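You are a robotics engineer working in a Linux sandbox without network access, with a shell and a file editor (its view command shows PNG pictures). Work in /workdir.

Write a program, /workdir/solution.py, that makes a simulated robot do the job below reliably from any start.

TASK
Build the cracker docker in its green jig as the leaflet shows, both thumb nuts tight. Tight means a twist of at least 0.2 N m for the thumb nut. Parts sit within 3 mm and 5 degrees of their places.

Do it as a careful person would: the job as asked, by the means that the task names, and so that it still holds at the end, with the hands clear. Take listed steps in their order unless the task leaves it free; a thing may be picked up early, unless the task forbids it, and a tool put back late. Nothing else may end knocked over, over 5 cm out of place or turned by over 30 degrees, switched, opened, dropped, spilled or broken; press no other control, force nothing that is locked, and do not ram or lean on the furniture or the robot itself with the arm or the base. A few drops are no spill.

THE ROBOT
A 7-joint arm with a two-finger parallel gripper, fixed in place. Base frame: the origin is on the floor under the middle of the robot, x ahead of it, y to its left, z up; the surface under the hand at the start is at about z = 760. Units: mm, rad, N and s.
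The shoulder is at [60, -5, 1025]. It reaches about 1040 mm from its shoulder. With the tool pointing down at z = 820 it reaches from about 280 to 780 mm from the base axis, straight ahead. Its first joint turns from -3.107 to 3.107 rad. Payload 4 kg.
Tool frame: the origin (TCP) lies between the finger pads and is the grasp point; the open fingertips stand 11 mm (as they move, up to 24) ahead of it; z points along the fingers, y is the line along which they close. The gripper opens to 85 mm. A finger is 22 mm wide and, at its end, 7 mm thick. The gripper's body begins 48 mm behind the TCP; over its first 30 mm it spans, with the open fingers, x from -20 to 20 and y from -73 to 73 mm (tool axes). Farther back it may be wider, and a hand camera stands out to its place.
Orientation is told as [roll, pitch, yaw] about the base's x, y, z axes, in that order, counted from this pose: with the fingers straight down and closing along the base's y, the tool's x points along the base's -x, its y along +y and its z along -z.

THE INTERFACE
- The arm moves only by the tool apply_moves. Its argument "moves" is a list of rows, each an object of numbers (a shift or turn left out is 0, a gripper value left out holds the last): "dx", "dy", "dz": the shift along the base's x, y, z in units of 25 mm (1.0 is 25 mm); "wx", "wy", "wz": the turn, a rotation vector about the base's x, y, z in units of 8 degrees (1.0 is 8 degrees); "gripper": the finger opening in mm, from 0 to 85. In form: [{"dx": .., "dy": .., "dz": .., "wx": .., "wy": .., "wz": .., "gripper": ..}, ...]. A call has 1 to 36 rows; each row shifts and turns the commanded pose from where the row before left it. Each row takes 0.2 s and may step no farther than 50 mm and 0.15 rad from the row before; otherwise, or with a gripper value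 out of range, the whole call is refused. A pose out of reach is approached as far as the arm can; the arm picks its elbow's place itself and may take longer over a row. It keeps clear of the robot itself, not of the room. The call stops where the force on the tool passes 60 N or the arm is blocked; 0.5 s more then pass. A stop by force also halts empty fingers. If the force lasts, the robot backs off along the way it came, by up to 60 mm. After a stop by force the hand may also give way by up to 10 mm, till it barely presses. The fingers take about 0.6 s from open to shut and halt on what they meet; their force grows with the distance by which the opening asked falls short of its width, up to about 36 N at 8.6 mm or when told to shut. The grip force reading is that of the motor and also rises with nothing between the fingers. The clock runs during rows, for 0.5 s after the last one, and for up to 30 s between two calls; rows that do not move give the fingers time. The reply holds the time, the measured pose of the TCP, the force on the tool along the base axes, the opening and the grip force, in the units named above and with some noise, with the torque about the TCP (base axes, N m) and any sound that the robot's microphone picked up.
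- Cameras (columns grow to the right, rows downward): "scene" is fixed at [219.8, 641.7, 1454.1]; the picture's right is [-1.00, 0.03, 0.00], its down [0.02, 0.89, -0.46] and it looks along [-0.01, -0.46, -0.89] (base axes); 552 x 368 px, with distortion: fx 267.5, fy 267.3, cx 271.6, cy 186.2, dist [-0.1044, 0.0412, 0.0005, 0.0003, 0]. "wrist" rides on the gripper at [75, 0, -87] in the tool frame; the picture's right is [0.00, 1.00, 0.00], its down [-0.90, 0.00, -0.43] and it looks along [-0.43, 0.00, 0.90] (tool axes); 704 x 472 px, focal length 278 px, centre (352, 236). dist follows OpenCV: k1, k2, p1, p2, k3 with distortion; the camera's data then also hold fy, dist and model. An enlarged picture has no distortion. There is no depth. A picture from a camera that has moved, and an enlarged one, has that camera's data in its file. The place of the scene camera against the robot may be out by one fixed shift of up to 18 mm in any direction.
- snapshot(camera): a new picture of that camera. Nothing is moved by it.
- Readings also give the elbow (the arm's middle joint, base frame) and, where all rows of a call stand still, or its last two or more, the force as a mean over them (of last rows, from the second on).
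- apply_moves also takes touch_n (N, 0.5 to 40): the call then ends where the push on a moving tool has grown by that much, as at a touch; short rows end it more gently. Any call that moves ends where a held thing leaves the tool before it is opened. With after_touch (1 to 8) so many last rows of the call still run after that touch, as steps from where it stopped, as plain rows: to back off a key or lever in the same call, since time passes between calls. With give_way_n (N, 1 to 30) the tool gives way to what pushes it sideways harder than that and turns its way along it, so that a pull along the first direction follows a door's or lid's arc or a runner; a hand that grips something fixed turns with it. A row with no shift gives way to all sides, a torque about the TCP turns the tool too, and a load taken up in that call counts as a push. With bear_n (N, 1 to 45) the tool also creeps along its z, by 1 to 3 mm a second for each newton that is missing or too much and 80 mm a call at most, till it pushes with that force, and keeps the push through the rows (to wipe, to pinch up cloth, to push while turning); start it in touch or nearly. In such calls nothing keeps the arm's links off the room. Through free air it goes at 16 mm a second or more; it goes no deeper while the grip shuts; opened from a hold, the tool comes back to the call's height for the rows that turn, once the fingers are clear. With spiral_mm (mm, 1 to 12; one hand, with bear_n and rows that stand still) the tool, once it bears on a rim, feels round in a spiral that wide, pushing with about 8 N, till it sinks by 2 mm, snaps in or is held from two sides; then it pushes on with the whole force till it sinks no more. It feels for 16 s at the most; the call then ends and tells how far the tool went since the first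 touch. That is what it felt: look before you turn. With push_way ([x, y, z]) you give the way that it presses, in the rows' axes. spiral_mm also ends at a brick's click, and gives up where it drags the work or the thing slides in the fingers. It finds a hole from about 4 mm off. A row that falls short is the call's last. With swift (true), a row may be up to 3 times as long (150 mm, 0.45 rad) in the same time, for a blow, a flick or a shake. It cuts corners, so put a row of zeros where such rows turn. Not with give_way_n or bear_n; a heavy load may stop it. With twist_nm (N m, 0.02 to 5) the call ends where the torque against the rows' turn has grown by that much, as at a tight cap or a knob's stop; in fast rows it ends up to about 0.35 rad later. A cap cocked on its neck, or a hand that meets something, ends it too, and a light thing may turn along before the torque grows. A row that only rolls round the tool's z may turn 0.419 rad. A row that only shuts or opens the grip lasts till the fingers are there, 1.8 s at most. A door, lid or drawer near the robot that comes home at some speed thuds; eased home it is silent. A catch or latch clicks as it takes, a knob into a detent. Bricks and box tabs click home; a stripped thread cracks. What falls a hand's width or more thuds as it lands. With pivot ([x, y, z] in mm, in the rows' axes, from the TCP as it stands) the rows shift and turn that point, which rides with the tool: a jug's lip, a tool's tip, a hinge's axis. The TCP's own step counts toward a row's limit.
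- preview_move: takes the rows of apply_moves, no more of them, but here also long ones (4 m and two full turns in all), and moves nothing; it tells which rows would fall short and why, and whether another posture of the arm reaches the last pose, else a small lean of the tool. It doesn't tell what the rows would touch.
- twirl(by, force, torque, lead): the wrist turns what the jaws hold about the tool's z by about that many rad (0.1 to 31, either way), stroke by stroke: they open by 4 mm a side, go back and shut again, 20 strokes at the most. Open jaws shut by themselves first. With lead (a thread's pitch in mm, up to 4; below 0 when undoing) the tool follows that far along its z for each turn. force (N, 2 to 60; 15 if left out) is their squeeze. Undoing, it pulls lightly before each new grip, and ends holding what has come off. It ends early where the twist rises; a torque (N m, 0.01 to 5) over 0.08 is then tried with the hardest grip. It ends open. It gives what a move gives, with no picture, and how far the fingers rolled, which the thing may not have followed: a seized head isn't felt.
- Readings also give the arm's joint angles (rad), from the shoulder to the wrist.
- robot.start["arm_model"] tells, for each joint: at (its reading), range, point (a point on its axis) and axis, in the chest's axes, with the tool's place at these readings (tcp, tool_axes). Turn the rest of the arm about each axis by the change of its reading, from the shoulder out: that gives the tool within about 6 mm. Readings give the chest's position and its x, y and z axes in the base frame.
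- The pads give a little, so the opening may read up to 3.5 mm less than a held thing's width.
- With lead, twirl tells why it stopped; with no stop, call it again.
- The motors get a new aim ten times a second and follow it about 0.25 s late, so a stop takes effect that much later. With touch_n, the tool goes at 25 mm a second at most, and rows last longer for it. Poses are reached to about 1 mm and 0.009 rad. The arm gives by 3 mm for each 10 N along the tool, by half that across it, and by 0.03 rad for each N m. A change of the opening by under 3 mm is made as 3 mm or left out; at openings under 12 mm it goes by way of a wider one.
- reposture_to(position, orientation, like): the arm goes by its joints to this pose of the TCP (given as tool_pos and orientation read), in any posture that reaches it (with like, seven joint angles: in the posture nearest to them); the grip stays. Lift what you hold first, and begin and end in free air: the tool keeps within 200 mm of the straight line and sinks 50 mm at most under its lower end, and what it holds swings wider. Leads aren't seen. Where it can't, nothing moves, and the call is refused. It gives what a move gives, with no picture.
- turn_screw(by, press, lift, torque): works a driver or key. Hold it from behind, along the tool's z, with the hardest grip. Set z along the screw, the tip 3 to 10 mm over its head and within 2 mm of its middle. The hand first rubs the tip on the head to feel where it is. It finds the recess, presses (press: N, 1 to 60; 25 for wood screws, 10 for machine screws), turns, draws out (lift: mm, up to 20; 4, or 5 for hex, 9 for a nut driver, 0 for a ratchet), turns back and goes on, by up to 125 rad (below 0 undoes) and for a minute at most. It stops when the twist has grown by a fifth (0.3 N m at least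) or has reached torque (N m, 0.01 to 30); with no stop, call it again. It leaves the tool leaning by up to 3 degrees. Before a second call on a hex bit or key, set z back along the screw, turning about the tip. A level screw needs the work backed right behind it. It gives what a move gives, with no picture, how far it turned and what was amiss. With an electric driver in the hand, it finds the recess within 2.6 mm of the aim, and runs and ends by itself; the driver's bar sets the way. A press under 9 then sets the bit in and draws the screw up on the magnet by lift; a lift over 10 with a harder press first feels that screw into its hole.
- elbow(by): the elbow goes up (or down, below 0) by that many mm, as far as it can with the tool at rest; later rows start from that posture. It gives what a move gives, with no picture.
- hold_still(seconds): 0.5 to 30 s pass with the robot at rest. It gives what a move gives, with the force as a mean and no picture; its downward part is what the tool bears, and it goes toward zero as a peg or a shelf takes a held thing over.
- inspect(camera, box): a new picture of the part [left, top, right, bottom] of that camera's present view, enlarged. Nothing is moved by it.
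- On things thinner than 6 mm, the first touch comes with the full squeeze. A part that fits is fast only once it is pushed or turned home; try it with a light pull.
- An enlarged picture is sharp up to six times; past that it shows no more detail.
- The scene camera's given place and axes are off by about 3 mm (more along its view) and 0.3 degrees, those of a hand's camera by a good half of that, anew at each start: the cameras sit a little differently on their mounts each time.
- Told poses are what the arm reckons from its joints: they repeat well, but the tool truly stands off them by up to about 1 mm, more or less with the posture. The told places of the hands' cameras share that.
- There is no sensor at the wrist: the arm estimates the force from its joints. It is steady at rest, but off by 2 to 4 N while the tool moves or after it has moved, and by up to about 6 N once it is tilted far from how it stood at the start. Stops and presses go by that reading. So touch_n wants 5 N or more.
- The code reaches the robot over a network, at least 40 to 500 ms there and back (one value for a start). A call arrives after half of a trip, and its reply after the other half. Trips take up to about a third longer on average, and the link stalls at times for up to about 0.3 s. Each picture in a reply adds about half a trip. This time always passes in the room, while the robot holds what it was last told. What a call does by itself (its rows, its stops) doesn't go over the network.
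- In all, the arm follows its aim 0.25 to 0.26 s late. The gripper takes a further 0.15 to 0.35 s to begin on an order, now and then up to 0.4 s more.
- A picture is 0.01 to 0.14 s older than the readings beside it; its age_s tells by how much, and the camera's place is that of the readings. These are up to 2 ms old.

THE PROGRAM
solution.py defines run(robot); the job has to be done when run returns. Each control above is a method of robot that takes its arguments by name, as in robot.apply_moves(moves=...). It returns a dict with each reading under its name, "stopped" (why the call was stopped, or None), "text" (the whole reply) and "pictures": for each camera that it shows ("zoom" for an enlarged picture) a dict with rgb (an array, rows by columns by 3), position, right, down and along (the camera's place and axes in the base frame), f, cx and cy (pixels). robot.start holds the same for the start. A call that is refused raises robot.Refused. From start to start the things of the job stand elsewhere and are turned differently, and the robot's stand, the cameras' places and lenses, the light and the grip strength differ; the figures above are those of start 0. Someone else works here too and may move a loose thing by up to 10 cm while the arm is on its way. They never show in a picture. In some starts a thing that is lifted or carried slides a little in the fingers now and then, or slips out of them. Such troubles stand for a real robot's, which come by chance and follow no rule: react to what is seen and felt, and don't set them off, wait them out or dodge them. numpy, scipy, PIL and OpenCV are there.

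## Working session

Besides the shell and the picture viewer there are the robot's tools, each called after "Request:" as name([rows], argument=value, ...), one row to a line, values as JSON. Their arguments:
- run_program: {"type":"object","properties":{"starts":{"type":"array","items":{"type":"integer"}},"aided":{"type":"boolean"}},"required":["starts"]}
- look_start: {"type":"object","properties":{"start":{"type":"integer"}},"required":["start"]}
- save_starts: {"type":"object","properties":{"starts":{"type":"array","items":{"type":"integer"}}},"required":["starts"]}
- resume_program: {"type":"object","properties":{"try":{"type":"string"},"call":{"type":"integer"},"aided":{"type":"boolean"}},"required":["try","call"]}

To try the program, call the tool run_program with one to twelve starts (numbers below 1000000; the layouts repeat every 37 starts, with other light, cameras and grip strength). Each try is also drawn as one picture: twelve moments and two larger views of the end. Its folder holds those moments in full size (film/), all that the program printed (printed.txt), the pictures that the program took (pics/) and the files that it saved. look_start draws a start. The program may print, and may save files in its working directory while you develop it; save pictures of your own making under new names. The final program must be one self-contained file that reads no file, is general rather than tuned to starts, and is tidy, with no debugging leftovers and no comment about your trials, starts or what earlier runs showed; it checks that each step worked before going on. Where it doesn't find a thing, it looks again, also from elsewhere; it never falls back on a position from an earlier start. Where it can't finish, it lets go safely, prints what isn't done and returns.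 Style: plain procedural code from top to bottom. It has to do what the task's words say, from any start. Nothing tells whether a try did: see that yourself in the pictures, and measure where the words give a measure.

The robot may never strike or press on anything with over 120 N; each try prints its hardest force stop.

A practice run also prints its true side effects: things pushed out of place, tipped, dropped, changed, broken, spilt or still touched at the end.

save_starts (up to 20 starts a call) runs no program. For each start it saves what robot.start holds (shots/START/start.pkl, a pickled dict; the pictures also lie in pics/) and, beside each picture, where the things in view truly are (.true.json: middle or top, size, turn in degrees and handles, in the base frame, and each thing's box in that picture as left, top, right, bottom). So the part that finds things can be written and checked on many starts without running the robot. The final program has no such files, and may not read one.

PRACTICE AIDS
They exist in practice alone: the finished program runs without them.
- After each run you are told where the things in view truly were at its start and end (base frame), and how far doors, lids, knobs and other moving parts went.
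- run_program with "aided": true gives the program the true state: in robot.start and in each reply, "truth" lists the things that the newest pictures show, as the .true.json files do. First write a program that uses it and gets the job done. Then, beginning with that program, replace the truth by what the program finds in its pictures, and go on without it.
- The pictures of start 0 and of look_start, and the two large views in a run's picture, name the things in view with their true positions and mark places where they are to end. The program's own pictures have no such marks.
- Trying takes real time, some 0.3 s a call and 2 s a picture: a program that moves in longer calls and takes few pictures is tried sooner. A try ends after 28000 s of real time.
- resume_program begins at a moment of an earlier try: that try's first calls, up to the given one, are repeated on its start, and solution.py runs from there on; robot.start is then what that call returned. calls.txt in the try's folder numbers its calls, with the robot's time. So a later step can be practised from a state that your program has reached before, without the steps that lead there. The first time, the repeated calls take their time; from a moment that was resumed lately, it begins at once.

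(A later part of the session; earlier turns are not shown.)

```bash
cd /workdir && cat build.sh && wc -l src/*.py && cat src/1_vision.py
```

```text
#!/bin/sh
cd /workdir
if [ "$1" = final ]; then cat src/[1-4]_*.py > solution.py; else cat src/[1-4]_*.py src/9_debug.py > solution.py; fi
if [ "$1" = skip ]; then sed -i 's/^SKIP = False/SKIP = True/' solution.py; fi
python -c "import ast;ast.parse(open('solution.py').read())" && wc -l solution.py
  234 src/1_vision.py
  156 src/2_arm.py
  157 src/3_find.py
  354 src/4_build.py
   42 src/8_drop.py
   54 src/9_debug.py
  997 total
"""Builds the cracker docker in its jig, guided by the wrist camera. Units: mm, rad, N."""
import cv2
import numpy as np
from scipy.spatial.transform import Rotation

UP = np.array([0.0, 0.0, 1.0])
TABLE = 760.0


# ---------------------------------------------------------------- geometry

def level(angle):
    return np.array([np.cos(angle), np.sin(angle), 0.0])


def spin(angle):
    return Rotation.from_rotvec(angle * UP).as_matrix()


def yaw_of(axes):
    return np.arctan2(axes[1, 0], axes[0, 0])


def wrap(angle):
    return (angle + np.pi) % (2 * np.pi) - np.pi


def apart(a, b):
    return np.hypot(a[0] - b[0], a[1] - b[1])


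# ---------------------------------------------------------------- edge models
# A model is a table of edge points: x, y, z and the edge's direction, in the part's own axes.
# Its origin is the middle of the top face, or of the hole that takes the rod.

def ring(radius, z=0.0, x=0.0, count=None):
    a = np.linspace(0, 2 * np.pi, count or int(max(24, 2.5 * radius)), endpoint=False)
    return np.c_[x + radius * np.cos(a), radius * np.sin(a), z + 0 * a, -np.sin(a), np.cos(a), 0 * a]


def line(a, b, gap=2.5, trim=0.0):
    a, b = np.array(a, float), np.array(b, float)
    length = np.linalg.norm(b - a)
    way = (b - a) / length
    steps = np.linspace(trim, length - trim, max(3, int((length - 2 * trim) / gap) + 1))
    return np.c_[a + steps[:, None] * way, np.tile(way, (len(steps), 1))]


def trapezium(half_length, half_back, half_front, z=0.0, x=0.0, gap=2.5, trim=1.0):
    corners = [(x - half_length, -half_back, z), (x + half_length, -half_front, z),
               (x + half_length, half_front, z), (x - half_length, half_back, z)]
    return np.vstack([line(corners[i], corners[(i + 1) % 4], gap, trim) for i in range(4)])


def mirrored(a, b, gap=2.5):
    flip = np.array([1, -1, 1])
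    return np.vstack([line(a, b, gap), line(a * flip, b * flip, gap)])


def wall(radius, top, bottom, eye, x=0.0, rim=True):
    """What shows of an upright cylinder from eye: its two sides and the near part of its lower rim."""
    middle, far = np.array([x, 0.0, 0.0]), apart(eye, (x, 0))
    if far < radius + 0.08 * eye[2]:
        return np.zeros((0, 6))
    toward, spread = np.arctan2(eye[1], eye[0] - x), np.arccos(radius / far)
    feet = [middle + radius * level(toward + way * spread) for way in (1, -1)]
    arc = ring(radius, bottom, x, 40)
    arc = arc[rim & ((arc[:, :3] - middle) @ level(toward) > radius ** 2 / far)]
    return np.vstack([line(foot + top * UP, foot + bottom * UP, (top - bottom) / 12) for foot in feet] + [arc])


AXLE, POST, STUD_TOP, STUD_LENGTH = -30.0, 30.0, 145.0, 15.0
CHEEK = trapezium(50, 23, 13.7, -0.4, -3, trim=4)
HUB = np.vstack([ring(13, -0.8), ring(12.05), ring(7.05), ring(6.4, -0.7)])
EDGES = {
    "jig": np.vstack([trapezium(85, 50, 50, -0.8, gap=4, trim=8), trapezium(52.55, 25.1, 16.4, 0, -3, 4, 2)]),
    "frame": CHEEK,
    "guide wheel": np.vstack([ring(28.25, -3.3), ring(27.25, -2.5, count=36), HUB]),
    "fluted wheel": np.vstack([ring(26.6, -3.3), HUB]),
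    "pin drum": np.vstack([ring(21.5, -0.5), ring(21, count=36), ring(6.95), ring(6.4, -0.6)]),
    "sleeve": np.vstack([ring(10.8, -0.2, count=40), ring(8.45, -0.2, count=40)]),
    "handle": np.vstack([trapezium(14.85, 14.85, 14.85, -0.3, 1, gap=2), trapezium(6.2, 6.2, 6.2, -0.3, gap=1.2),
                         mirrored((22, 9.6, -15), (86, 14.7, -15), 4), mirrored((92, 14.9, -15), (107, 14.9, -15), 4)]),
    "cheek plate": np.vstack([CHEEK, ring(4.7, -0.3, AXLE), ring(4.7, -0.3, POST)]),
    "thumb nut": np.vstack([ring(13.1, count=48), ring(4.3, -0.4, count=32)]),
    "stud": ring(3.0, count=32),
    "studs": np.vstack([ring(3.0, x=AXLE, count=32), ring(3.0, x=POST, count=32)]),
}
ROUND = ("guide wheel", "fluted wheel", "pin drum", "sleeve", "thumb nut", "stud")


def outline(kind, camera, position, axes):
    """A model with the edges added that depend on where it is seen from."""
    eye = (camera["position"] - position) @ axes
    more = []
    if kind == "frame":
        more = [wall(6, 125, 10, eye, AXLE, False), wall(6.6, 125, 10, eye, POST, False),
                EDGES["studs"] + [0, 0, STUD_TOP, 0, 0, 0]]
    elif kind == "sleeve":
        more = [wall(11, -2, -49.7, eye)]
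    elif kind == "thumb nut":
        more = [wall(13.1, -2, -10.4, eye)[26:]]
    elif kind in ("stud", "studs"):
        more = [wall(3.95, -2, -7, eye, x, False)[::2] for x in ((0.0,) if kind == "stud" else (AXLE, POST))]
    return np.vstack([EDGES[kind]] + more)


# ---------------------------------------------------------------- pictures

def project(pic, points):
    rays = np.asarray(points, float) - pic["position"]
    depth = np.maximum(rays @ pic["along"], 1.0)
    return np.stack([pic["cx"] + pic["f"] * (rays @ pic["right"]) / depth,
                     pic["cy"] + pic["f"] * (rays @ pic["down"]) / depth], -1)


def pixel_size(pic, point):
    return max(1.0, (point - pic["position"]) @ pic["along"]) / pic["f"]


def sample(image, pixels):
    pixels = np.float32(pixels) - 0.5
    return cv2.remap(image, pixels[..., 0], pixels[..., 1], cv2.INTER_LINEAR, borderMode=cv2.BORDER_REPLICATE)


def in_view(pic, pixels, margin=2):
    rows, columns = pic["rgb"].shape[:2]
    return (pixels > margin).all(-1) & (pixels < (columns - margin, rows - margin)).all(-1)


def blurred(pic, sigma):
    return cv2.GaussianBlur(np.float32(pic["rgb"]), (0, 0), sigma)


def edge_ways(pic, middle, half, cell):
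    """Lays the picture on the level plane through middle; gives each cell's edge direction, doubled."""
    steps = np.arange(-half, half + 1) * cell
    grid = middle + np.stack([*np.meshgrid(steps, steps), np.zeros((len(steps),) * 2)], -1)
    pixels = project(pic, grid)
    flat = sample(blurred(pic, max(0.5, 0.6 * cell / pixel_size(pic, middle))), pixels)
    gx, gy = (cv2.Sobel(flat, cv2.CV_32F, *way, scale=0.125) for way in ((1, 0), (0, 1)))
    xx, yy, xy = (gx * gx).mean(2), (gy * gy).mean(2), (gx * gy).mean(2)
    weight = np.float32(in_view(pic, pixels)) / (xx + yy + (1.5 + 0.02 * flat.mean(2)) ** 2)
    return cv2.merge([(xx - yy) * weight, 2 * xy * weight])


def search(pic, edges, middle, radius, cell, turns, count=1):
    """Best matches of a model at middle's height, turned in one of these ways: a list of (score, position, axes)."""
    eye = pic["position"] - middle
    outer = int(np.linalg.norm(edges[:, :3], axis=1).max() * 1.15 / cell) + 3
    inner = int(radius / cell) + 1
    ways = edge_ways(pic, middle, inner + outer, cell)
    scores = []
    for axes in turns:
        points = np.stack([edges[:, :3], edges[:, :3] + 0.1 * edges[:, 3:]]) @ axes.T
        points, ahead = eye + (points - eye) * (eye[2] / (eye[2] - points[..., 2:]))
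        cells = np.clip(np.rint(points[:, :2] / cell).astype(int) + outer, 0, 2 * outer)
        doubled = 2 * np.arctan2(ahead[:, 1] - points[:, 1], ahead[:, 0] - points[:, 0])
        stencil = np.zeros((2 * outer + 1, 2 * outer + 1, 2), np.float32)
        np.add.at(stencil, (cells[:, 1], cells[:, 0]), -np.c_[np.cos(doubled), np.sin(doubled)] / len(edges))
        scores.append(cv2.matchTemplate(ways, cv2.GaussianBlur(stencil, (0, 0), 0.6), cv2.TM_CCORR))
    best, best_turn = np.max(scores, 0), np.argmax(scores, 0)
    found = []
    for _ in range(count):
        row, column = np.unravel_index(best.argmax(), best.shape)
        found.append((float(best[row, column]), middle + cell * np.array([column - inner, row - inner, 0]),
                      turns[best_turn[row, column]]))
        cv2.circle(best, (int(column), int(row)), int(10 / cell), -1, -1)
    return found


def fit(pic, edges, position, axes, slack):
    """Pulls a model onto the picture's edges. slack: how far it may be expected to lie from position and axes,
    along and about those axes. Gives the share of the edges that were met, the position and the axes."""
    size = pixel_size(pic, position)
    image = blurred(pic, max(0.7, 0.1 / size))
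    change = np.zeros(6)
    stiffness = (4 * max(0.15 / size, 0.4) / np.asarray(slack, float)) ** 2
    narrow = max(0.45 / size, 1.6)
    for width in np.geomspace(max(1.2 / size, 3), narrow * 1.3, 6):
        turned = Rotation.from_rotvec(change[3:]).as_matrix()
        arms = edges[:, :3] @ turned.T
        points = position + (change[:3] + arms) @ axes.T
        pixels = project(pic, points)
        along = project(pic, points + 0.1 * edges[:, 3:] @ (axes @ turned).T) - pixels
        along /= np.linalg.norm(along, axis=1, keepdims=True) + 1e-9
        normals = along[:, ::-1] * (1, -1)
        steps = np.linspace(-1.2 * width, 1.2 * width, 41)
        before, profiles, after = (sample(image, (pixels + way * along)[:, None] + steps[:, None] * normals[:, None])
                                   for way in (-0.5, 0, 0.5))
        slopes = (np.gradient(profiles, steps, axis=1) ** 2).mean(2)
        peaks = np.zeros_like(slopes)
        peaks[:, 1:-1] = slopes[:, 1:-1] * (slopes[:, 1:-1] >= np.maximum(slopes[:, :-2], slopes[:, 2:]))
        askew, grain = ((after - before) ** 2).mean(2), (0.8 + 0.008 * profiles.mean(2)) ** 2
        clarity = peaks / (peaks + 6 * askew + grain)
        best = (clarity * peaks ** 0.2 * np.exp(-0.5 * (steps / width) ** 2)).argmax(1)
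        sure = clarity[np.arange(len(best)), best] * in_view(pic, pixels)
        shifts = np.stack([((project(pic, points + 0.1 * way) - pixels) * normals).sum(1) * 10 for way in axes.T], 1)
        jacobian = np.c_[shifts, np.cross(arms, shifts)]
        step = np.zeros(6)
        for _ in range(4):
            misses = steps[best] - jacobian @ step
            weights = sure / (1 + (misses / (0.4 * width)) ** 2) ** 2
            step = np.linalg.solve(jacobian.T @ (jacobian * weights[:, None]) + np.diag(stiffness),
                                   jacobian.T @ (weights * steps[best]) - stiffness * change)
        change += step
    share = float((sure * (np.abs(misses) < narrow)).mean())
    return share, position + axes @ change[:3], axes @ Rotation.from_rotvec(change[3:]).as_matrix()


def match(pic, kind, guesses, doubt, turns, slack):
    """Finds a part within doubt mm of one of the guessed positions. Gives what fit gives."""
    found = []
    for guess in guesses:
        edges = EDGES[kind] if kind == "frame" else outline(kind, pic, guess, turns[0])
        cell = max(0.25, 1.2 * pixel_size(pic, guess), np.abs(edges[:, :2]).max() / 120)
        found += search(pic, edges, guess, doubt, cell, turns)
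    found.sort(key=lambda item: -item[0])
    return max((fit(pic, outline(kind, pic, position, axes), position, axes, slack) for _, position, axes in found[:2]),
               key=lambda item: item[0])


def colour_fits(pic, kind, position, axes):
    spots = {"jig": trapezium(68, 38, 38), "guide wheel": ring(20, -2.5), "fluted wheel": ring(20, -2.5),
             "pin drum": ring(16), "handle": line((30, 0, -4), (100, 0, 0)), "thumb nut": ring(9.5)}.get(kind)
    if spots is None:
        return True
    red, green, blue = np.median(sample(pic["rgb"], project(pic, position + spots[:, :3] @ axes.T)[None])[0], 0) + 1.0
    return bool({"jig": green > 1.03 * red and green > blue,
                 "guide wheel": red > 1.2 * green and red > 1.5 * blue,
                 "fluted wheel": max(red, green, blue) < 1.5 * min(red, green, blue) and green < 1.12 * red,
                 "pin drum": green > 1.12 * red and green > blue,
                 "handle": red > 1.1 * blue,
                 "thumb nut": red > 1.2 * blue and green > 1.1 * blue}[kind])
```

```bash
cd /workdir && cat src/2_arm.py src/3_find.py
```

```text
# ---------------------------------------------------------------- the arm
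# work is a dict that holds the robot, its last readings and all that is known of the table.

SHOULDER = np.array([60.0, 0.0, 1025.0])
UPPER_ARM, FOREARM, WRIST = 421.0, 314.0, 309.5
FINGERS_DOWN = np.diag([-1.0, 1.0, -1.0])


def hand(heading, lean=0.0):
    """Tool axes with the camera's side toward heading and the fingertips leaning that way."""
    return Rotation.from_euler("ZY", [heading, -lean]).as_matrix() @ np.diag([1.0, -1.0, -1.0])


def heading_of(axes):
    return np.arctan2(axes[0, 1], -axes[1, 1])


def bearing(point):
    return np.arctan2(point[1] - SHOULDER[1], point[0] - SHOULDER[0])


def wrist_of(position, axes):
    return position - WRIST * axes[:, 2]


def wrist_roll(position, axes):
    return wrap(heading_of(axes) - bearing(wrist_of(position, axes)))


def strain(position, axes):
    """How near a pose comes to the arm's limits: 0 is easy, from 1 on it is hardly reached."""
    wrist = wrist_of(position, axes)
    reach = np.linalg.norm(wrist - SHOULDER)
    dip = np.arcsin((wrist[2] - SHOULDER[2]) / reach) - np.arccos(
        np.clip((FOREARM ** 2 + reach ** 2 - UPPER_ARM ** 2) / (2 * FOREARM * reach), -1, 1))
    bend = np.arccos((np.cos(dip) * level(bearing(wrist)) + np.sin(dip) * UP) @ axes[:, 2])
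    excess = [(reach - 690) / 38, (320 - reach) / 55, (bend - 1.8) / 0.25, (0.4 - bend) / 1.2,
              (abs(wrist_roll(position, axes)) - 2.6) / 0.8]
    return float(np.sum(np.maximum(excess, 0) ** 2))


def within_reach(position, axes):
    """The position, drawn toward the robot as far as the arm needs."""
    wrist = wrist_of(position, axes)
    room = np.sqrt(715.0 ** 2 - (wrist[2] - SHOULDER[2]) ** 2)
    return position - max(0.0, apart(wrist, SHOULDER) - room) * level(bearing(wrist))


def note(work, reply):
    work["reply"] = reply
    work["position"] = np.array(reply["tool_pos"], float)
    work["axes"] = Rotation.from_euler("xyz", reply["orientation"]).as_matrix() @ FINGERS_DOWN
    return reply


def rows_to(work, position, axes, turn, pace, eased):
    """Rows along a straight line to a pose, with the heading changing by turn."""
    shift = position - work["position"]
    tilt = Rotation.from_matrix(work["axes"].T @ spin(-turn) @ axes).as_rotvec()
    length = max(np.linalg.norm(shift) / pace, (abs(turn) + np.linalg.norm(tilt)) / 0.14)
    speeds = np.ones(int(length) + 1)
    if eased:
        speeds = np.r_[0.3, 0.7, speeds[1:], 0.6, 0.3, 0.1]
    rows, before = [], work["axes"]
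    for share, done in zip(speeds / speeds.sum(), np.cumsum(speeds) / speeds.sum()):
        after = spin(done * turn) @ work["axes"] @ Rotation.from_rotvec(done * tilt).as_matrix()
        step = np.r_[share * shift / 25, Rotation.from_matrix(after @ before.T).as_rotvec(degrees=True) / 8]
        rows.append(dict(zip(("dx", "dy", "dz", "wx", "wy", "wz"), map(float, step))))
        before = after
    return rows


def move(work, position, axes=None, turn=None, pace=40.0, **options):
    """Goes straight to a pose. Tells whether it got there."""
    axes = work["axes"] if axes is None else axes
    turn = wrap(heading_of(axes) - heading_of(work["axes"])) if turn is None else turn
    rows = rows_to(work, position, axes, turn, pace, "touch_n" not in options) + [{"dz": 0.0}]
    for first in range(0, len(rows), 36):
        if note(work, work["robot"].apply_moves(moves=rows[first:first + 36], **options))["stopped"]:
            return False
    return bool(np.linalg.norm(work["position"] - position) < 5
                and Rotation.from_matrix(work["axes"].T @ axes).magnitude() < 0.05)


def feel(work, position, axes=None):
    """Goes slowly to a pose and stops at a touch. Tells whether it got there."""
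    return move(work, position, axes, pace=5.0, touch_n=8)


def set_fingers(work, opening):
    return note(work, work["robot"].apply_moves(moves=[{"gripper": float(opening)}, {"dz": 0.0}, {"dz": 0.0}]))


def turn_toward(work, position, axes):
    """The change of heading that leads to a pose and keeps the last joint inside its range."""
    joint = work["reply"]["joint angles"][6]
    roll = joint + wrap(wrist_roll(work["position"], work["axes"]) - joint)
    swing = wrap(bearing(wrist_of(position, axes)) - bearing(wrist_of(work["position"], work["axes"])))
    return wrist_roll(position, axes) - roll + swing


def travel(work, position, axes, height):
    """Rises to height, crosses over and comes down to a pose. Tells whether it got there."""
    gates = [within_reach(np.r_[point[:2], max(point[2], height)], pose)
             for point, pose in ((work["position"], work["axes"]), (position, axes))]
    if np.linalg.norm(gates[0] - work["position"]) > 5 and not move(work, gates[0]):
        return False
    swing = wrap(bearing(gates[1]) - bearing(gates[0]))
    if abs(swing) > 1.0:
        middle = bearing(gates[0]) + swing / 2
        halfway = np.r_[(SHOULDER + 500 * level(middle))[:2], max(gates[0][2], gates[1][2])]
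        if not move(work, halfway, hand(middle), turn_toward(work, halfway, hand(middle))):
            return False
    if not move(work, gates[1], axes, turn_toward(work, gates[1], axes)):
        return False
    return np.linalg.norm(position - gates[1]) < 1 or move(work, position, axes, pace=30.0)


def camera_now(work):
    right, down, along = (work["axes"] @ work["lens axes"]).T
    return dict(work["robot"].start["pictures"]["wrist"], right=right, down=down, along=along,
                position=work["position"] + work["axes"] @ (work["lens"] + work["lens error"]))


def photo(work, points=None, margin=0.0):
    """A wrist picture; with points, an enlarged one that shows them and margin mm around them."""
    if points is None:
        pic = work["robot"].snapshot(camera="wrist")["pictures"]["wrist"]
    else:
        camera = camera_now(work)
        size = np.array(camera["rgb"].shape[1::-1], float)
        pixels = project(camera, points)
        half = np.ptp(pixels, axis=0) / 2 + margin / pixel_size(camera, points.mean(0))
        half = size * np.clip((half / size).max(), 1 / 12, 0.5)
        middle = np.clip((pixels.min(0) + pixels.max(0)) / 2, half, size - half)
        reply = work["robot"].inspect(camera="wrist", box=[float(v) for v in np.r_[middle - half, middle + half]])
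        pic = reply["pictures"]["zoom"]
    pic = dict(pic, **{key: np.array(pic[key], float) for key in ("position", "right", "down", "along")})
    work["axes"] = Rotation.from_matrix(lens_axes(pic) @ work["lens axes"].T).as_matrix()
    work["position"] = pic["position"] - work["axes"] @ work["lens"]
    return dict(pic, position=pic["position"] + work["axes"] @ work["lens error"])


def lens_axes(pic):
    return np.array([pic["right"], pic["down"], pic["along"]], float).T


def begin(robot):
    work = {"robot": robot, "things": [], "site": None, "held": None, "done": 0, "lens error": np.zeros(3)}
    note(work, robot.start)
    pic = robot.start["pictures"]["wrist"]
    work["lens"] = work["axes"].T @ (pic["position"] - work["position"])
    work["lens axes"] = work["axes"].T @ lens_axes(pic)
    return work


# ---------------------------------------------------------------- the parts
# rest: the origin's height over the table in the tray. thick: from the origin down to the underside.
# width: between the pads. pads, tips: how far under the origin the pads bear and the fingertips reach.
# leans, turns: the ways to hold it, best first; a turn is the hand's heading against the docker's, in degrees.
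# bulk: the radius and the places along x of upright cylinders that cover it.

WHEEL = dict(rest=23, thick=10, pads=5, tips=17, leans=(30, 26, 36, 18, 8), turns=(0, 20, -20, 40, -40, 60, -60),
             bulk=(28, [0]))
PARTS = {
    "jig": dict(rest=20, thick=20, bulk=(58, [-42, 0, 42])),
    "frame": dict(rest=10, thick=6, width=71.6, pads=-115, tips=-100, leans=(12, 18, 6, 0, -8, -14), turns=(90, -90),
                  bulk=(24, [-30, 0, 30])),
    "guide wheel": dict(WHEEL, width=56.1),
    "fluted wheel": dict(WHEEL, width=54.0),
    "pin drum": dict(WHEEL, rest=24, thick=20, width=48.7, pads=9, tips=18, bulk=(25, [0])),
    "cheek plate": dict(rest=19, thick=6, width=38.4, pads=3, tips=10, leans=(20, 25, 30, 35, 12, 4, -10, -20),
                        turns=(0, 180), bulk=(24, [-30, 0, 30])),
    "handle": dict(rest=34, thick=30, width=30.0, pads=8, tips=16, leans=(0, 8, 14), turns=(0,),
                   bulk=(17, [0, 25, 50, 75, 100])),
    "thumb nut": dict(rest=19, thick=15, width=25.6, pads=5, tips=11, leans=(0,), turns=None, bulk=(13, [0])),
    "sleeve": dict(rest=54, thick=50, width=20.8, pads=10, tips=20, leans=(0, 10), turns=(0, 180, 25, -25, 155, -155),
                   bulk=(11, [0])),
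}
# The leaflet's order: the part, its rod, and the height of its top over the frame's foot plate.
STEPS = [("frame", 0.0, 0),
         ("guide wheel", AXLE, 10), ("pin drum", AXLE, 30), ("fluted wheel", AXLE, 40), ("pin drum", AXLE, 60),
         ("fluted wheel", AXLE, 70), ("pin drum", AXLE, 90), ("fluted wheel", AXLE, 100), ("pin drum", AXLE, 120),
         ("guide wheel", AXLE, 130),
         ("sleeve", POST, 50), ("handle", POST, 80), ("sleeve", POST, 130),
         ("cheek plate", 0.0, 136.5), ("thumb nut", AXLE, 151.5), ("thumb nut", POST, 151.5)]
TRAY_FLOOR, CLEAR, LOOKOUT = 4.0, TABLE + 190, TABLE + 290
LYING_FLAT = (3, 3, 6, 0.002, 0.002, 0.05)


# ---------------------------------------------------------------- finding things
# A thing is a dict with its kind, position and axes. work["site"] is the thing that the docker is built on:
# the jig at first, then the frame in it.

def placed(points, position, axes):
    return position + np.asarray(points, float)[..., :3] @ axes.T


def photo_of(work, kind, position, axes, margin):
    return photo(work, placed(outline(kind, camera_now(work), position, axes), position, axes), margin)


def yaws_about(kind, axes, degrees, gap=1.5):
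    if kind in ROUND:
        return [axes]
    return [spin(np.radians(angle)) @ axes for angle in sorted(np.arange(-degrees, degrees + 0.1, gap), key=abs)]


def cylinders(work, but=None):
    """Upright cylinders (x, y, top, radius) that cover the known things and the docker."""
    found = []
    for thing in work["things"]:
        if thing is not but:
            radius, places = PARTS[thing["kind"]]["bulk"]
            top = STUD_TOP * (thing["kind"] == "frame")
            found += [np.r_[placed((x, 0, top), thing["position"], thing["axes"]), radius] for x in places]
    if work["done"]:
        docker = [(AXLE, STUD_TOP, 28), (POST, STUD_TOP, 16)] + [(POST + x, 80, 16) for x in range(25, 125, 25)]
        found += [np.r_[placed((x, 0, top), work["site"]["position"], work["site"]["axes"]), radius]
                  for x, top, radius in docker]
    return np.array(found).reshape(-1, 4)


def examine(work, kind, position, axes, doubt):
    """Takes a close look at a thing that lies within doubt mm of position. Gives the thing, or None."""
    pic = photo_of(work, kind, position, axes, doubt + 4)
    share, position, axes = match(pic, kind, [position], doubt, yaws_about(kind, axes, 6), LYING_FLAT)
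    part = PARTS[kind]
    heights = TABLE + np.array([part["rest"]] + [part["thick"] + floor for floor in (0, TRAY_FLOOR, 20)])
    height = heights[np.argmin(np.abs(heights - position[2]) - [1.5, 0, 0, 0])]
    ray = position - pic["position"]
    if (share < {"cheek plate": 0.75, "frame": 0.64}.get(kind, 0.6) or abs(height - position[2]) > 0.03 * abs(ray[2])
            or not colour_fits(pic, kind, position, axes)):
        return None
    return dict(kind=kind, position=position + ray * (height - position[2]) / ray[2], axes=spin(yaw_of(axes)))


def lacking(work, kind):
    wanted = 1 if kind == "jig" else sum(step[0] == kind for step in STEPS[work["done"]:])
    return wanted - sum(thing["kind"] == kind for thing in work["things"])


def scan(work, kinds):
    """Adds the things of these kinds that the camera now sees, as far as they are lacking."""
    wide = photo(work)
    for kind in kinds:
        if lacking(work, kind) <= 0:
            continue
        height = TABLE + PARTS[kind]["rest"]
        middle = wide["position"] + wide["along"] * (height - wide["position"][2]) / wide["along"][2]
        cell = pixel_size(wide, middle) * (0.9 if kind in ROUND else 1.5)
        for score, position, axes in search(wide, EDGES[kind], middle, 290 * pixel_size(wide, middle), cell,
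                                            yaws_about(kind, np.eye(3), 177.5, 5), lacking(work, kind) + 12):
            free = all(apart(position, other) > other[3] + 5 for other in cylinders(work) if other[3] < 50)
            if (score > 0.45 and lacking(work, kind) > 0 and free and 250 < apart(position, SHOULDER) < 900
                    and colour_fits(wide, kind, position, axes)):
                thing = examine(work, kind, position, axes, 8)
                work["things"] += [thing] if thing else []


def survey(work, kinds):
    """Looks over the table from one place after another till no thing of these kinds is lacking."""
    set_fingers(work, 85)
    views = [(75, 500), (40, 500), (5, 500), (-25, 450), (15, 380), (50, 380), (100, 450), (70, 600), (40, 590)]
    for degrees, distance in views:
        if all(lacking(work, kind) <= 0 for kind in kinds):
            return
        way = np.radians(degrees)
        travel(work, np.r_[(SHOULDER + distance * level(way))[:2], LOOKOUT], hand(way, 0.44), LOOKOUT - 40)
        scan(work, kinds)


def find(work, kind):
    """The known things of a kind; it looks for them where none is known."""
    for _ in range(2):
        if not any(thing["kind"] == kind for thing in work["things"]):
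            survey(work, [kind])
    things = [thing for thing in work["things"] if thing["kind"] == kind]
    if not things:
        raise RuntimeError(f"no {kind} is to be seen")
    return things


def forget(work, thing):
    work["things"] = [other for other in work["things"] if other is not thing]


def calibrate(work):
    """Finds how far the camera sits from its told place: the jig seems to shift as the hand turns over it."""
    for _ in range(3):
        jig = find(work, "jig")[0]
        rows, seen = [], []
        for roll in (-1.6, 0.0, 1.6):
            axes = hand(bearing(jig["position"]) + roll)
            if rows:
                move(work, jig["position"] + 110 * UP, axes)
            else:
                travel(work, jig["position"] + 110 * UP, axes, CLEAR + 30)
            pic = photo_of(work, "jig", jig["position"], jig["axes"], 14)
            share, position, axes = match(pic, "jig", [jig["position"]], 10, yaws_about("jig", jig["axes"], 6), LYING_FLAT)
            if share < 0.55:
                break
            rows.append(np.c_[np.eye(3)[:, :2], -work["axes"]])
            seen.append(position - jig["position"][2] * UP)
        else:
            answer = np.linalg.lstsq(np.vstack(rows), np.concatenate(seen), rcond=None)[0]
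            if np.abs(np.vstack(rows) @ answer - np.concatenate(seen)).max() < 1.5:
                jig["position"][:2], jig["axes"], work["lens error"] = answer[:2], spin(yaw_of(axes)), answer[2:]
                return
        forget(work, jig)
    raise RuntimeError("the jig can't be measured")
```

```bash
cd /workdir && cat src/4_build.py src/9_debug.py src/8_drop.py
```

```text
# ---------------------------------------------------------------- planning a grip

HOVER, PAD, SPARE = 55.0, 22.0, 12.0


def fingertip(opening):
    """How far the fingertips stand ahead of the TCP."""
    return np.sqrt(57.5 ** 2 - (opening / 2 - 5.7) ** 2) - 33


def grip_pose(kind, origin, heading, lean, floor=-np.inf):
    """The tool's pose with the pads centred on a part, and their lowest corner clear of the floor."""
    part, axes, slant = PARTS[kind], hand(heading, lean), abs(lean)
    low = max(origin[2] - part["tips"], floor + 1.5)
    rise = origin[2] - part["pads"] - low
    back = rise * np.tan(slant)
    ahead = min(rise / max(np.tan(slant), 1e-6), PAD / np.cos(slant) - back)
    way = 1 if lean >= 0 else -1
    corner = np.r_[origin[:2], low] - way * (ahead - back) / 2 * level(heading)
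    return corner + axes @ (way * PAD / 2, 0, -fingertip(part["width"])), axes


def pick_pose(thing, heading, lean):
    part = PARTS[thing["kind"]]
    floor = min(thing["position"][2] - part["thick"], TABLE + 20 if thing["position"][2] > TABLE + part["rest"] + 1
                else TABLE + TRAY_FLOOR)
    return grip_pose(thing["kind"], thing["position"], heading, lean, floor)


def crowding(obstacles, position, axes, opening):
    """How near the hand comes to these cylinders: 0 with room to spare, from 1 on it may touch."""
    tip = fingertip(opening)
    finger = [(0, tip), (7, tip), (9, tip - 20), (22, tip - 38), (32, -48), (30, -78)]
    points = [(x * (1 if z > -15 else 1.8), side * (opening / 2 + out), z)
              for x in (-11, 0, 11) for side in (-1, 1) for out, z in finger]
    points += [(x, y, -48) for x in (-20, 20) for y in (-30, -10, 10, 30)]
    points += [(x, y, -85) for x in (-60, 85) for y in (-20, 0, 20)]
    points += [(*46 * level(angle)[:2], z) for angle in np.arange(12) * np.pi / 6 for z in (-105, -140, -175)]
    points = placed(points, position, axes)[:, None]
    gaps = np.maximum(np.linalg.norm(points[..., :2] - obstacles[:, :2], axis=2) - obstacles[:, 3],
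                      points[..., 2] - obstacles[:, 2])
    return max(0.0, (8 - gaps.min(initial=8)) / 6) ** 2


def on_site(work, x, height):
    return placed((x, 0, height), work["site"]["position"], work["site"]["axes"])


def carry_height(kind):
    """How high a part's origin is carried."""
    return (TABLE + 75 if kind == "frame" else CLEAR) + PARTS[kind]["thick"]


def stand_off(work, step, plan):
    """Where the part's origin waits while the camera looks past it at its place."""
    kind, x, _ = step
    aside = spin(yaw_of(work["site"]["axes"]) + plan["turn"]) @ (-50, 38 * plan["side"], 0)
    return np.r_[(on_site(work, x, 0) + aside)[:2], carry_height(kind)]


def plan_grip(work, step, things):
    """Chooses among these things, and how to hold it, so that the arm has an easy reach at both ends."""
    kind, x, seat = step
    part, yaw, plans = PARTS[kind], yaw_of(work["site"]["axes"]), []
    turns = np.radians(part["turns"]) if part["turns"] else [bearing(work["site"]["position"]) + 2.3 - yaw]
    for rank, lean in enumerate(np.radians(part["leans"])):
        ends, starts = [], []
        for turn in turns:
            for side in (1, -1):
                plan = dict(lean=lean, turn=turn, side=side)
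                waiting = stand_off(work, step, plan)
                origins = (waiting, np.r_[on_site(work, x, 0)[:2], waiting[2]], on_site(work, x, seat))
                cost = sum(strain(*grip_pose(kind, origin, yaw + turn, lean)) for origin in origins)
                ends.append((cost + 0.03 * abs(np.sin(turn)) + 1e-4 * apart(waiting, SHOULDER), plan))
        for thing in things:
            obstacles = cylinders(work, thing)
            headings = (bearing(thing["position"]) + np.radians(np.arange(-160, 161, 20)) if kind in ROUND
                        else yaw_of(thing["axes"]) + turns)
            for heading in headings:
                position, axes = pick_pose(thing, heading, lean)
                cost = (strain(position, axes) + strain(position + HOVER * UP, axes)
                        + crowding(obstacles, position, axes, min(85, part["width"] + SPARE)))
                starts.append((cost + 0.02 * abs(wrist_roll(position, axes)), thing, heading - yaw_of(thing["axes"])))
        if kind in ROUND:
            starts = [min(starts, key=lambda start: start[0])]
        plans += [(first + last + 0.15 * rank, dict(plan, thing=thing, heading=heading))
                  for first, thing, heading in starts for last, plan in ends
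                  if kind in ROUND or abs(wrap(heading - plan["turn"])) < 0.01]
    return min(plans, key=lambda item: item[0])[1]


# ---------------------------------------------------------------- picking up
# work["held"] is the plan of the part in the fingers, with its place and axes in the tool frame.

def holding(work):
    return bool(work["held"]) and abs(work["reply"]["opening"] - PARTS[work["held"]["kind"]]["width"]) < 6


def held_pose(work):
    return placed(work["held"]["place"], work["position"], work["axes"]), work["axes"] @ work["held"]["axes"]


def keep_held_pose(work, position, axes):
    work["held"].update(place=(position - work["position"]) @ work["axes"], axes=work["axes"].T @ axes)


def look_again(work, thing, doubt):
    seen = examine(work, thing["kind"], thing["position"], thing["axes"], doubt)
    thing.update(seen or {})
    return bool(seen)


def pick_up(work, step):
    """One attempt to take the step's part. Tells whether it is in the fingers and lifted."""
    kind = step[0]
    plan = plan_grip(work, step, find(work, kind))
    thing, opening = plan["thing"], min(85, PARTS[kind]["width"] + SPARE)
    set_fingers(work, opening)
    position, axes = pick_pose(thing, yaw_of(thing["axes"]) + plan["heading"], plan["lean"])
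    there = travel(work, position + HOVER * UP, axes, CLEAR + 20) and look_again(work, thing, 15)
    if there:
        position, axes = pick_pose(thing, yaw_of(thing["axes"]) + plan["heading"], plan["lean"])
        there = (move(work, position + (HOVER - 10) * UP, axes) and feel(work, position, axes)
                 and look_again(work, thing, 4))
    if there:
        set_fingers(work, 0)
        work["held"] = dict(plan, kind=kind)
        keep_held_pose(work, thing["position"], axes @ hand(plan["heading"], plan["lean"]).T if kind not in ROUND
                       else spin(heading_of(axes)))
        work["held"]["place"][1] = 0.0
        if holding(work):
            forget(work, thing)
            return move(work, work["position"] + HOVER * UP, pace=12.0) and holding(work)
        work["held"] = None
        set_fingers(work, opening)
    forget(work, thing)
    travel(work, within_reach(np.r_[work["position"][:2], CLEAR + 20], work["axes"]), work["axes"], CLEAR + 20)
    set_fingers(work, 85)
    scan(work, [kind])
    return False


def measure_held(work):
    """Finds how the part sits in the fingers now. Tells whether it was seen."""
    kind = work["held"]["kind"]
    position, axes = held_pose(work)
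    pic = photo_of(work, kind, position, axes, 10)
    hinge = work["axes"][:, 1]
    slack = (2, 2, 3, 0.05, 0.01, 0.01) if kind == "frame" else (2, 2, 3, 0.01, 0.05, 0.002 if kind in ROUND else 0.02)
    share, *pose = match(pic, kind, [position], 3, [axes], slack)
    if share < 0.7:
        turns = [Rotation.from_rotvec(angle * hinge).as_matrix() @ axes for angle in (0, -0.07, 0.07, -0.15, 0.15)]
        slid = match(pic, kind, [position - drop * UP for drop in (0, 3, 6, 9, 12)], 9, turns, slack)
        if slid[0] > share + 0.07:
            share, *pose = slid
    if share > 0.45:
        keep_held_pose(work, *pose)
    return share > 0.45


# ---------------------------------------------------------------- putting in place

def measure_site(work, step):
    """Measures the jig, or the studs of the frame in it, from where the hand now is. Tells whether it was seen."""
    site = work["site"]
    kind, x, height = ("jig", 0.0, 0.0) if not work["done"] else ("studs", 0.0, STUD_TOP)
    if work["done"] and STEPS[work["done"] - 1][0] == "thumb nut":
        kind, x = "stud", step[1]
    guess = on_site(work, x, height)
    pic = photo_of(work, kind, guess, site["axes"], 14)
    slack = (3, 3, 0.3, 0.001, 0.001, 0.001) if kind == "stud" else (3, 3, 2, 0.001, 0.001, 0.03)
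    share, position, axes = match(pic, kind, [guess], 6, yaws_about(kind, site["axes"], 2, 0.5), slack)
    if share < 0.5 or abs(position[2] - guess[2]) > 4:
        return False
    site["axes"] = spin(yaw_of(axes))
    site["position"] = position - site["axes"] @ (x, 0, height)
    return True


def relocate_site(work):
    """Looks for the jig anew, from higher up."""
    for thing in [thing for thing in work["things"] if thing["kind"] == "jig"]:
        forget(work, thing)
    move(work, within_reach(work["position"] + 60 * UP, work["axes"]))
    scan(work, ["jig"])
    work["site"] = dict(find(work, "jig")[0])


def pose_for(work, origin, yaw):
    """The tool's pose that stands the held part upright with its origin there."""
    axes = spin(yaw) @ work["held"]["axes"].T
    return origin - axes @ work["held"]["place"], axes


def mouth_error(work, x):
    """How far the held part's underside is from the rod's axis."""
    position, axes = held_pose(work)
    return (on_site(work, x, 0) - position + PARTS[work["held"]["kind"]]["thick"] * axes[:, 2]) * (1, 1, 0)


def height_on_site(work):
    return held_pose(work)[0][2] - work["site"]["position"][2]


def lower_to(work, x, height, steer=True):
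    """Lowers the held part along its rod. Tells whether its top came down to that height."""
    feel(work, work["position"] + steer * mouth_error(work, x) + (height - height_on_site(work)) * UP)
    return height_on_site(work) < height + 2.5


def bring_over(work, step):
    """Brings the held part right over its place. Tells whether it is there."""
    kind, x, _ = step
    held = work["held"]
    for _ in range(3):
        yaw = yaw_of(work["site"]["axes"]) + (held["turn"] if kind in ROUND else 0)
        position, axes = pose_for(work, stand_off(work, step, held), yaw)
        if not (travel(work, position, axes, position[2]) and holding(work)):
            return False
        if measure_site(work, step):
            break
        relocate_site(work)
    else:
        raise RuntimeError("the place for the " + kind + " can't be made out")
    if not measure_held(work):
        return False
    yaw = yaw_of(work["site"]["axes"]) + (held["turn"] if kind in ROUND else 0)
    height = (0 if kind == "frame" else STUD_TOP) + PARTS[kind]["thick"] + 14
    return move(work, *pose_for(work, on_site(work, x, height), yaw), pace=15.0) and holding(work)


def release_height(work, step):
    """How far down the hand can follow the part before the rod's end meets the palm."""
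    kind, _, seat = step
    passes_palm = -work["axes"][2, 2] < np.cos(0.43)
    lowest_tool = STUD_TOP - (102 if passes_palm else 43)
    tool_over_part = work["position"][2] - held_pose(work)[0][2]
    return seat - 1.0 if kind == "frame" else max(seat - 1.0, lowest_tool - tool_over_part)


def slide_on(work, step):
    """Lowers the held part onto its rod or into the pocket, feeling for the hole where it catches."""
    kind, x, _ = step
    thick, goal = PARTS[kind]["thick"], release_height(work, step)
    tops = [0] if kind == "frame" else [STUD_TOP] if kind == "cheek plate" else [STUD_TOP, STUD_TOP - STUD_LENGTH]
    if not (all(lower_to(work, x, top + thick + 3) for top in tops) and lower_to(work, x, goal)) and holding(work):
        note(work, work["robot"].apply_moves(moves=[{"dz": 0.0}] * 3, bear_n=8, spiral_mm=4, push_way=[0, 0, -1]))
        if holding(work) and height_on_site(work) > goal + 1:
            lower_to(work, x, goal, False)
    return holding(work) and height_on_site(work) < goal + 3


def let_go(work):
    """Opens the fingers and takes the hand straight up."""
    kind = work["held"]["kind"]
    set_fingers(work, min(85, PARTS[kind]["width"] + SPARE))
    work["held"] = None
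    feel(work, work["position"] + 15 * UP)
    move(work, np.r_[work["position"][:2], max(work["position"][2], CLEAR + 20)], pace=25.0)


def is_seated(work, step):
    """Whether a picture shows the step's part in its place."""
    kind, x, seat = step
    position, axes = on_site(work, x, seat), work["site"]["axes"]
    pic = photo_of(work, kind, position, axes, 8)
    share, found, turned = match(pic, kind, [position], 3, yaws_about(kind, axes, 3), (2, 2, 3, 0.02, 0.02, 0.03))
    return share > 0.4 and np.linalg.norm(found - position) < 4 and colour_fits(pic, kind, found, turned)


# ---------------------------------------------------------------- the thumb nuts

def start_nut(work, step):
    """Sets the held nut on its stud and gives it most of a turn, so that it stays when the fingers open."""
    x, landed = step[1], STUD_TOP + PARTS["thumb nut"]["thick"] - 0.5
    lower_to(work, x, landed + 4)
    lower_to(work, x, landed - 1.5)
    if not (holding(work) and measure_held(work)):
        return False
    if np.linalg.norm(mouth_error(work, x)) > 1.6 or abs(height_on_site(work) - landed) > 3:
        return False
    pivot = [float(v) for v in held_pose(work)[0] - work["position"]]
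    note(work, work["robot"].apply_moves(moves=[{"wz": -1.0}] * 33, bear_n=5, push_way=[0, 0, -1], pivot=pivot))
    return holding(work)


def tighten(work, step):
    """Runs a started nut down till it is tight. Tells whether it is."""
    kind, x, seat = step
    nut = on_site(work, x, STUD_TOP + PARTS[kind]["thick"] - 1.5)
    set_fingers(work, PARTS[kind]["width"] + SPARE)
    work["held"], stops = None, 0
    for _ in range(9):
        pic = photo_of(work, kind, nut, work["site"]["axes"], 8)
        share, nut, _ = match(pic, kind, [nut, nut - 3 * UP], 5, [work["site"]["axes"]], LYING_FLAT)
        if share < 0.5 or apart(nut, on_site(work, x, 0)) > 4:
            return False
        if stops >= 2:
            return nut[2] < on_site(work, x, seat)[2] + 2.5
        move(work, *grip_pose(kind, nut, heading_of(work["axes"]), 0.0), pace=5.0)
        reply = note(work, work["robot"].twirl(by=31, force=20, torque=0.4, lead=1.25))
        stops = stops + 1 if "torque" in (reply["stopped"] or "") else 0
    return False


# ---------------------------------------------------------------- the job

def fit_part(work, step):
    """Fetches the step's part and puts it in its place, trying anew where that fails."""
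    kind = step[0]
    for _ in range(8):
        if not holding(work):
            if work["held"]:
                work["held"] = None
                set_fingers(work, 85)
                way = bearing(work["position"])
                travel(work, within_reach(np.r_[work["position"][:2], LOOKOUT - 60], hand(way, 0.44)), hand(way, 0.44), CLEAR + 20)
                scan(work, [kind])
            if not pick_up(work, step):
                continue
        if not bring_over(work, step):
            continue
        if kind == "thumb nut":
            if start_nut(work, step):
                tight = tighten(work, step)
                move(work, work["position"] + 40 * UP, pace=15.0)
                if tight:
                    return
                raise RuntimeError("the thumb nut won't tighten")
        elif slide_on(work, step):
            let_go(work)
            if is_seated(work, step):
                return
            raise RuntimeError(f"the {kind} isn't seen in its place")
        if holding(work):
            move(work, work["position"] + (carry_height(kind) - held_pose(work)[0][2]) * UP, pace=10.0)
    raise RuntimeError(f"the {kind} can't be put in its place")


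def run(robot):
    work = begin(robot)
    try:
        survey(work, list(PARTS))
        calibrate(work)
        work["site"] = dict(find(work, "jig")[0])
        for step in STEPS:
            fit_part(work, step)
            work["done"] += 1
        print("The docker is built and both thumb nuts are tight.")
    except (RuntimeError, robot.Refused) as trouble:
        print(f"Not done, as {trouble}:", ", ".join(step[0] for step in STEPS[work["done"]:]))
    move(work, within_reach(np.r_[work["position"][:2], LOOKOUT - 30], work["axes"]))


# ================= debugging wrappers (not part of the final program)
import os, time
SKIP = False
np.set_printoptions(precision=1, suppress=True, linewidth=200)
DBG = dict(n=0, work=None, lines=[], t0=time.time())
def log(*a):
    w = DBG["work"]
    open("log.txt", "a").write("%6.1f " % (w["reply"]["t"] if w else 0) + " ".join(str(x) for x in a) + "\n")
def _wrap(name, after):
    inner = globals()[name]
    def outer(*a, **k):
        r = inner(*a, **k); after(r, *a, **k); return r
    globals()[name] = outer
def _begin(r, robot): DBG["work"] = r
_wrap("begin", _begin)
def _match(r, pic, kind, guesses, doubt, turns, slack):
    DBG["n"] += 1
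    sh, p, A = r
    im = np.ascontiguousarray(pic["rgb"][:, :, ::-1])
    for u, v in project(pic, placed(outline(kind, pic, p, A), p, A)) - .5:
        if abs(u) < 3000 and abs(v) < 3000: cv2.circle(im, (int(u * 8), int(v * 8)), 8, (255, 0, 255), -1, cv2.LINE_AA, 3)
    import inspect as I
    who = "<".join(f.function for f in I.stack()[2:7] if f.function != "outer")[:40]
    cv2.putText(im, "%d %s %.2f %s" % (DBG["n"], kind, sh, who), (5, 40), 0, .6, (0, 255, 255), 2)
    cv2.imwrite("m%03d.jpg" % DBG["n"], im)
    log("  m%03d" % DBG["n"], who, kind, "%.2f" % sh, p, "d", p - guesses[0], "rot", Rotation.from_matrix(turns[0].T @ A).as_rotvec(degrees=True))
_wrap("match", _match)
def _note(r, work, reply):
    odd = [l[:150] for l in reply["text"].split("\n") if l.startswith(("sound", "heard", "out of", "fingers rolled")) or "sound" in l or "thud" in l]
    if reply["stopped"] or np.linalg.norm(reply["contact_force"]) > 14: odd.append(str(reply["stopped"]).replace("the force on the tool changed by as much as was asked", "TOUCH")[:60])
    if odd: log("  !", odd, work["position"], "op", reply["opening"], "F", reply["contact_force"])
_wrap("note", _note)
def _move(r, work, position, *a, **k):
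    if not r and not work["reply"]["stopped"]: log("  move failed", position, "err", work["position"] - position, work["reply"]["joint angles"], "F", work["reply"]["contact_force"])
_wrap("move", _move)
def _lower(r, work, x, height, steer=True):
    log("  lower", round(height, 1), "got %.1f" % height_on_site(work), "mouth", mouth_error(work, x), "F", work["reply"]["contact_force"], "op", work["reply"]["opening"])
_wrap("lower_to", _lower)
def _plan(r, work, step, things):
    log("STEP", work["done"], step, r["thing"]["position"], "lean %.0f turn %.0f side %d heading %.0f" % (np.degrees(r["lean"]), np.degrees(r["turn"]), r["side"], np.degrees(r["heading"])), "real %.0f" % (time.time() - DBG["t0"]))
_wrap("plan_grip", _plan)
def _res(name):
    def f(r, work, *a, **k): log(" ", name, r, "op", work["reply"]["opening"], "q", work["reply"]["joint angles"], "elbow z", work["reply"]["elbow"][2])
    _wrap(name, f)
for _n in ("pick_up", "bring_over", "start_nut", "tighten"): _res(_n)
def _cal(r, work): log("lens error", work["lens error"], [(t["kind"], t["position"].round()) for t in work["things"]])
_wrap("calibrate", _cal)

if SKIP:
    def tighten(work, step):
        set_fingers(work, 38); work["held"] = None
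        return True


import pickle
def run(robot):
    work = begin(robot)
    rng = np.random.default_rng(int(abs(work["position"][0] * 10)))
    survey(work, list(PARTS)); calibrate(work)
    work["site"] = dict(find(work, "jig")[0])
    shots = []
    def truth():
        r = robot.snapshot(camera="wrist"); return r["truth"]
    order = [14, 14, 10, 10, 2, 2, 1, 3, 13, 11, 0]
    names = {"sleeve": "spacer sleeve", "handle": "docker handle", "frame": "docker frame"}
    for i in order:
        step = STEPS[i]; kind = step[0]
        try:
            if not any(t["kind"] == kind for t in work["things"]) or not pick_up(work, step):
                print(kind, "not picked"); work["held"] = None; continue
        except RuntimeError as e:
            print(e); continue
        h = rng.choice([55, 95, 135]); p0 = held_pose(work)[0]
        rot = Rotation.from_rotvec(rng.normal(0, 0.08, 3) * (1, 1, 0)).as_matrix()
        move(work, work["position"] + (h - 55) * UP + np.r_[rng.normal(0, 4, 2), 0], rot @ work["axes"])
        set_fingers(work, 85); work["held"] = None
        way = bearing(p0)
        over = np.r_[p0[:2] - 20 * level(way)[:2], 985]
        travel(work, within_reach(over, hand(way, 0.44)), hand(way, 0.44), 985)
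        T = [t for t in truth() if t["name"] == names.get(kind, kind)]
        if not T:
            print(kind, h, "out of view"); continue
        t = min(T, key=lambda t: apart(t["centre"], p0)); c = np.array(t["centre"], float)
        print(kind, h, "moved %.0f" % apart(c, p0), "tilt", t["tilt"], t["foot_top_z"])
        m = 95 if kind in ("frame", "handle") else 60 if kind == "cheek plate" else 40
        shots.append(dict(kind=kind, view="wide", truth=t, pic=photo(work)))
        if t["tilt"] > 3:
            shots.append(dict(kind=kind, view="far", truth=t, pic=photo(work, c[None], m)))
            for lean, dh in ((0.0, 0.0), (0.9, 0.4), (-0.45, 2.2)):
                axes = hand(bearing(c) + dh, lean); pos = c + (75 + 60 * (kind == "frame")) * UP
                if strain(pos, axes) < 0.5 and crowding(cylinders(work), pos, axes, 85) < 0.1 and travel(work, pos, axes, 970):
                    shots.append(dict(kind=kind, view="hover", truth=t, pic=photo(work, c[None], m)))
    pickle.dump(shots, open("drops.pkl", "wb"))
    move(work, within_reach(np.r_[work["position"][:2], LOOKOUT - 30], work["axes"]))
```

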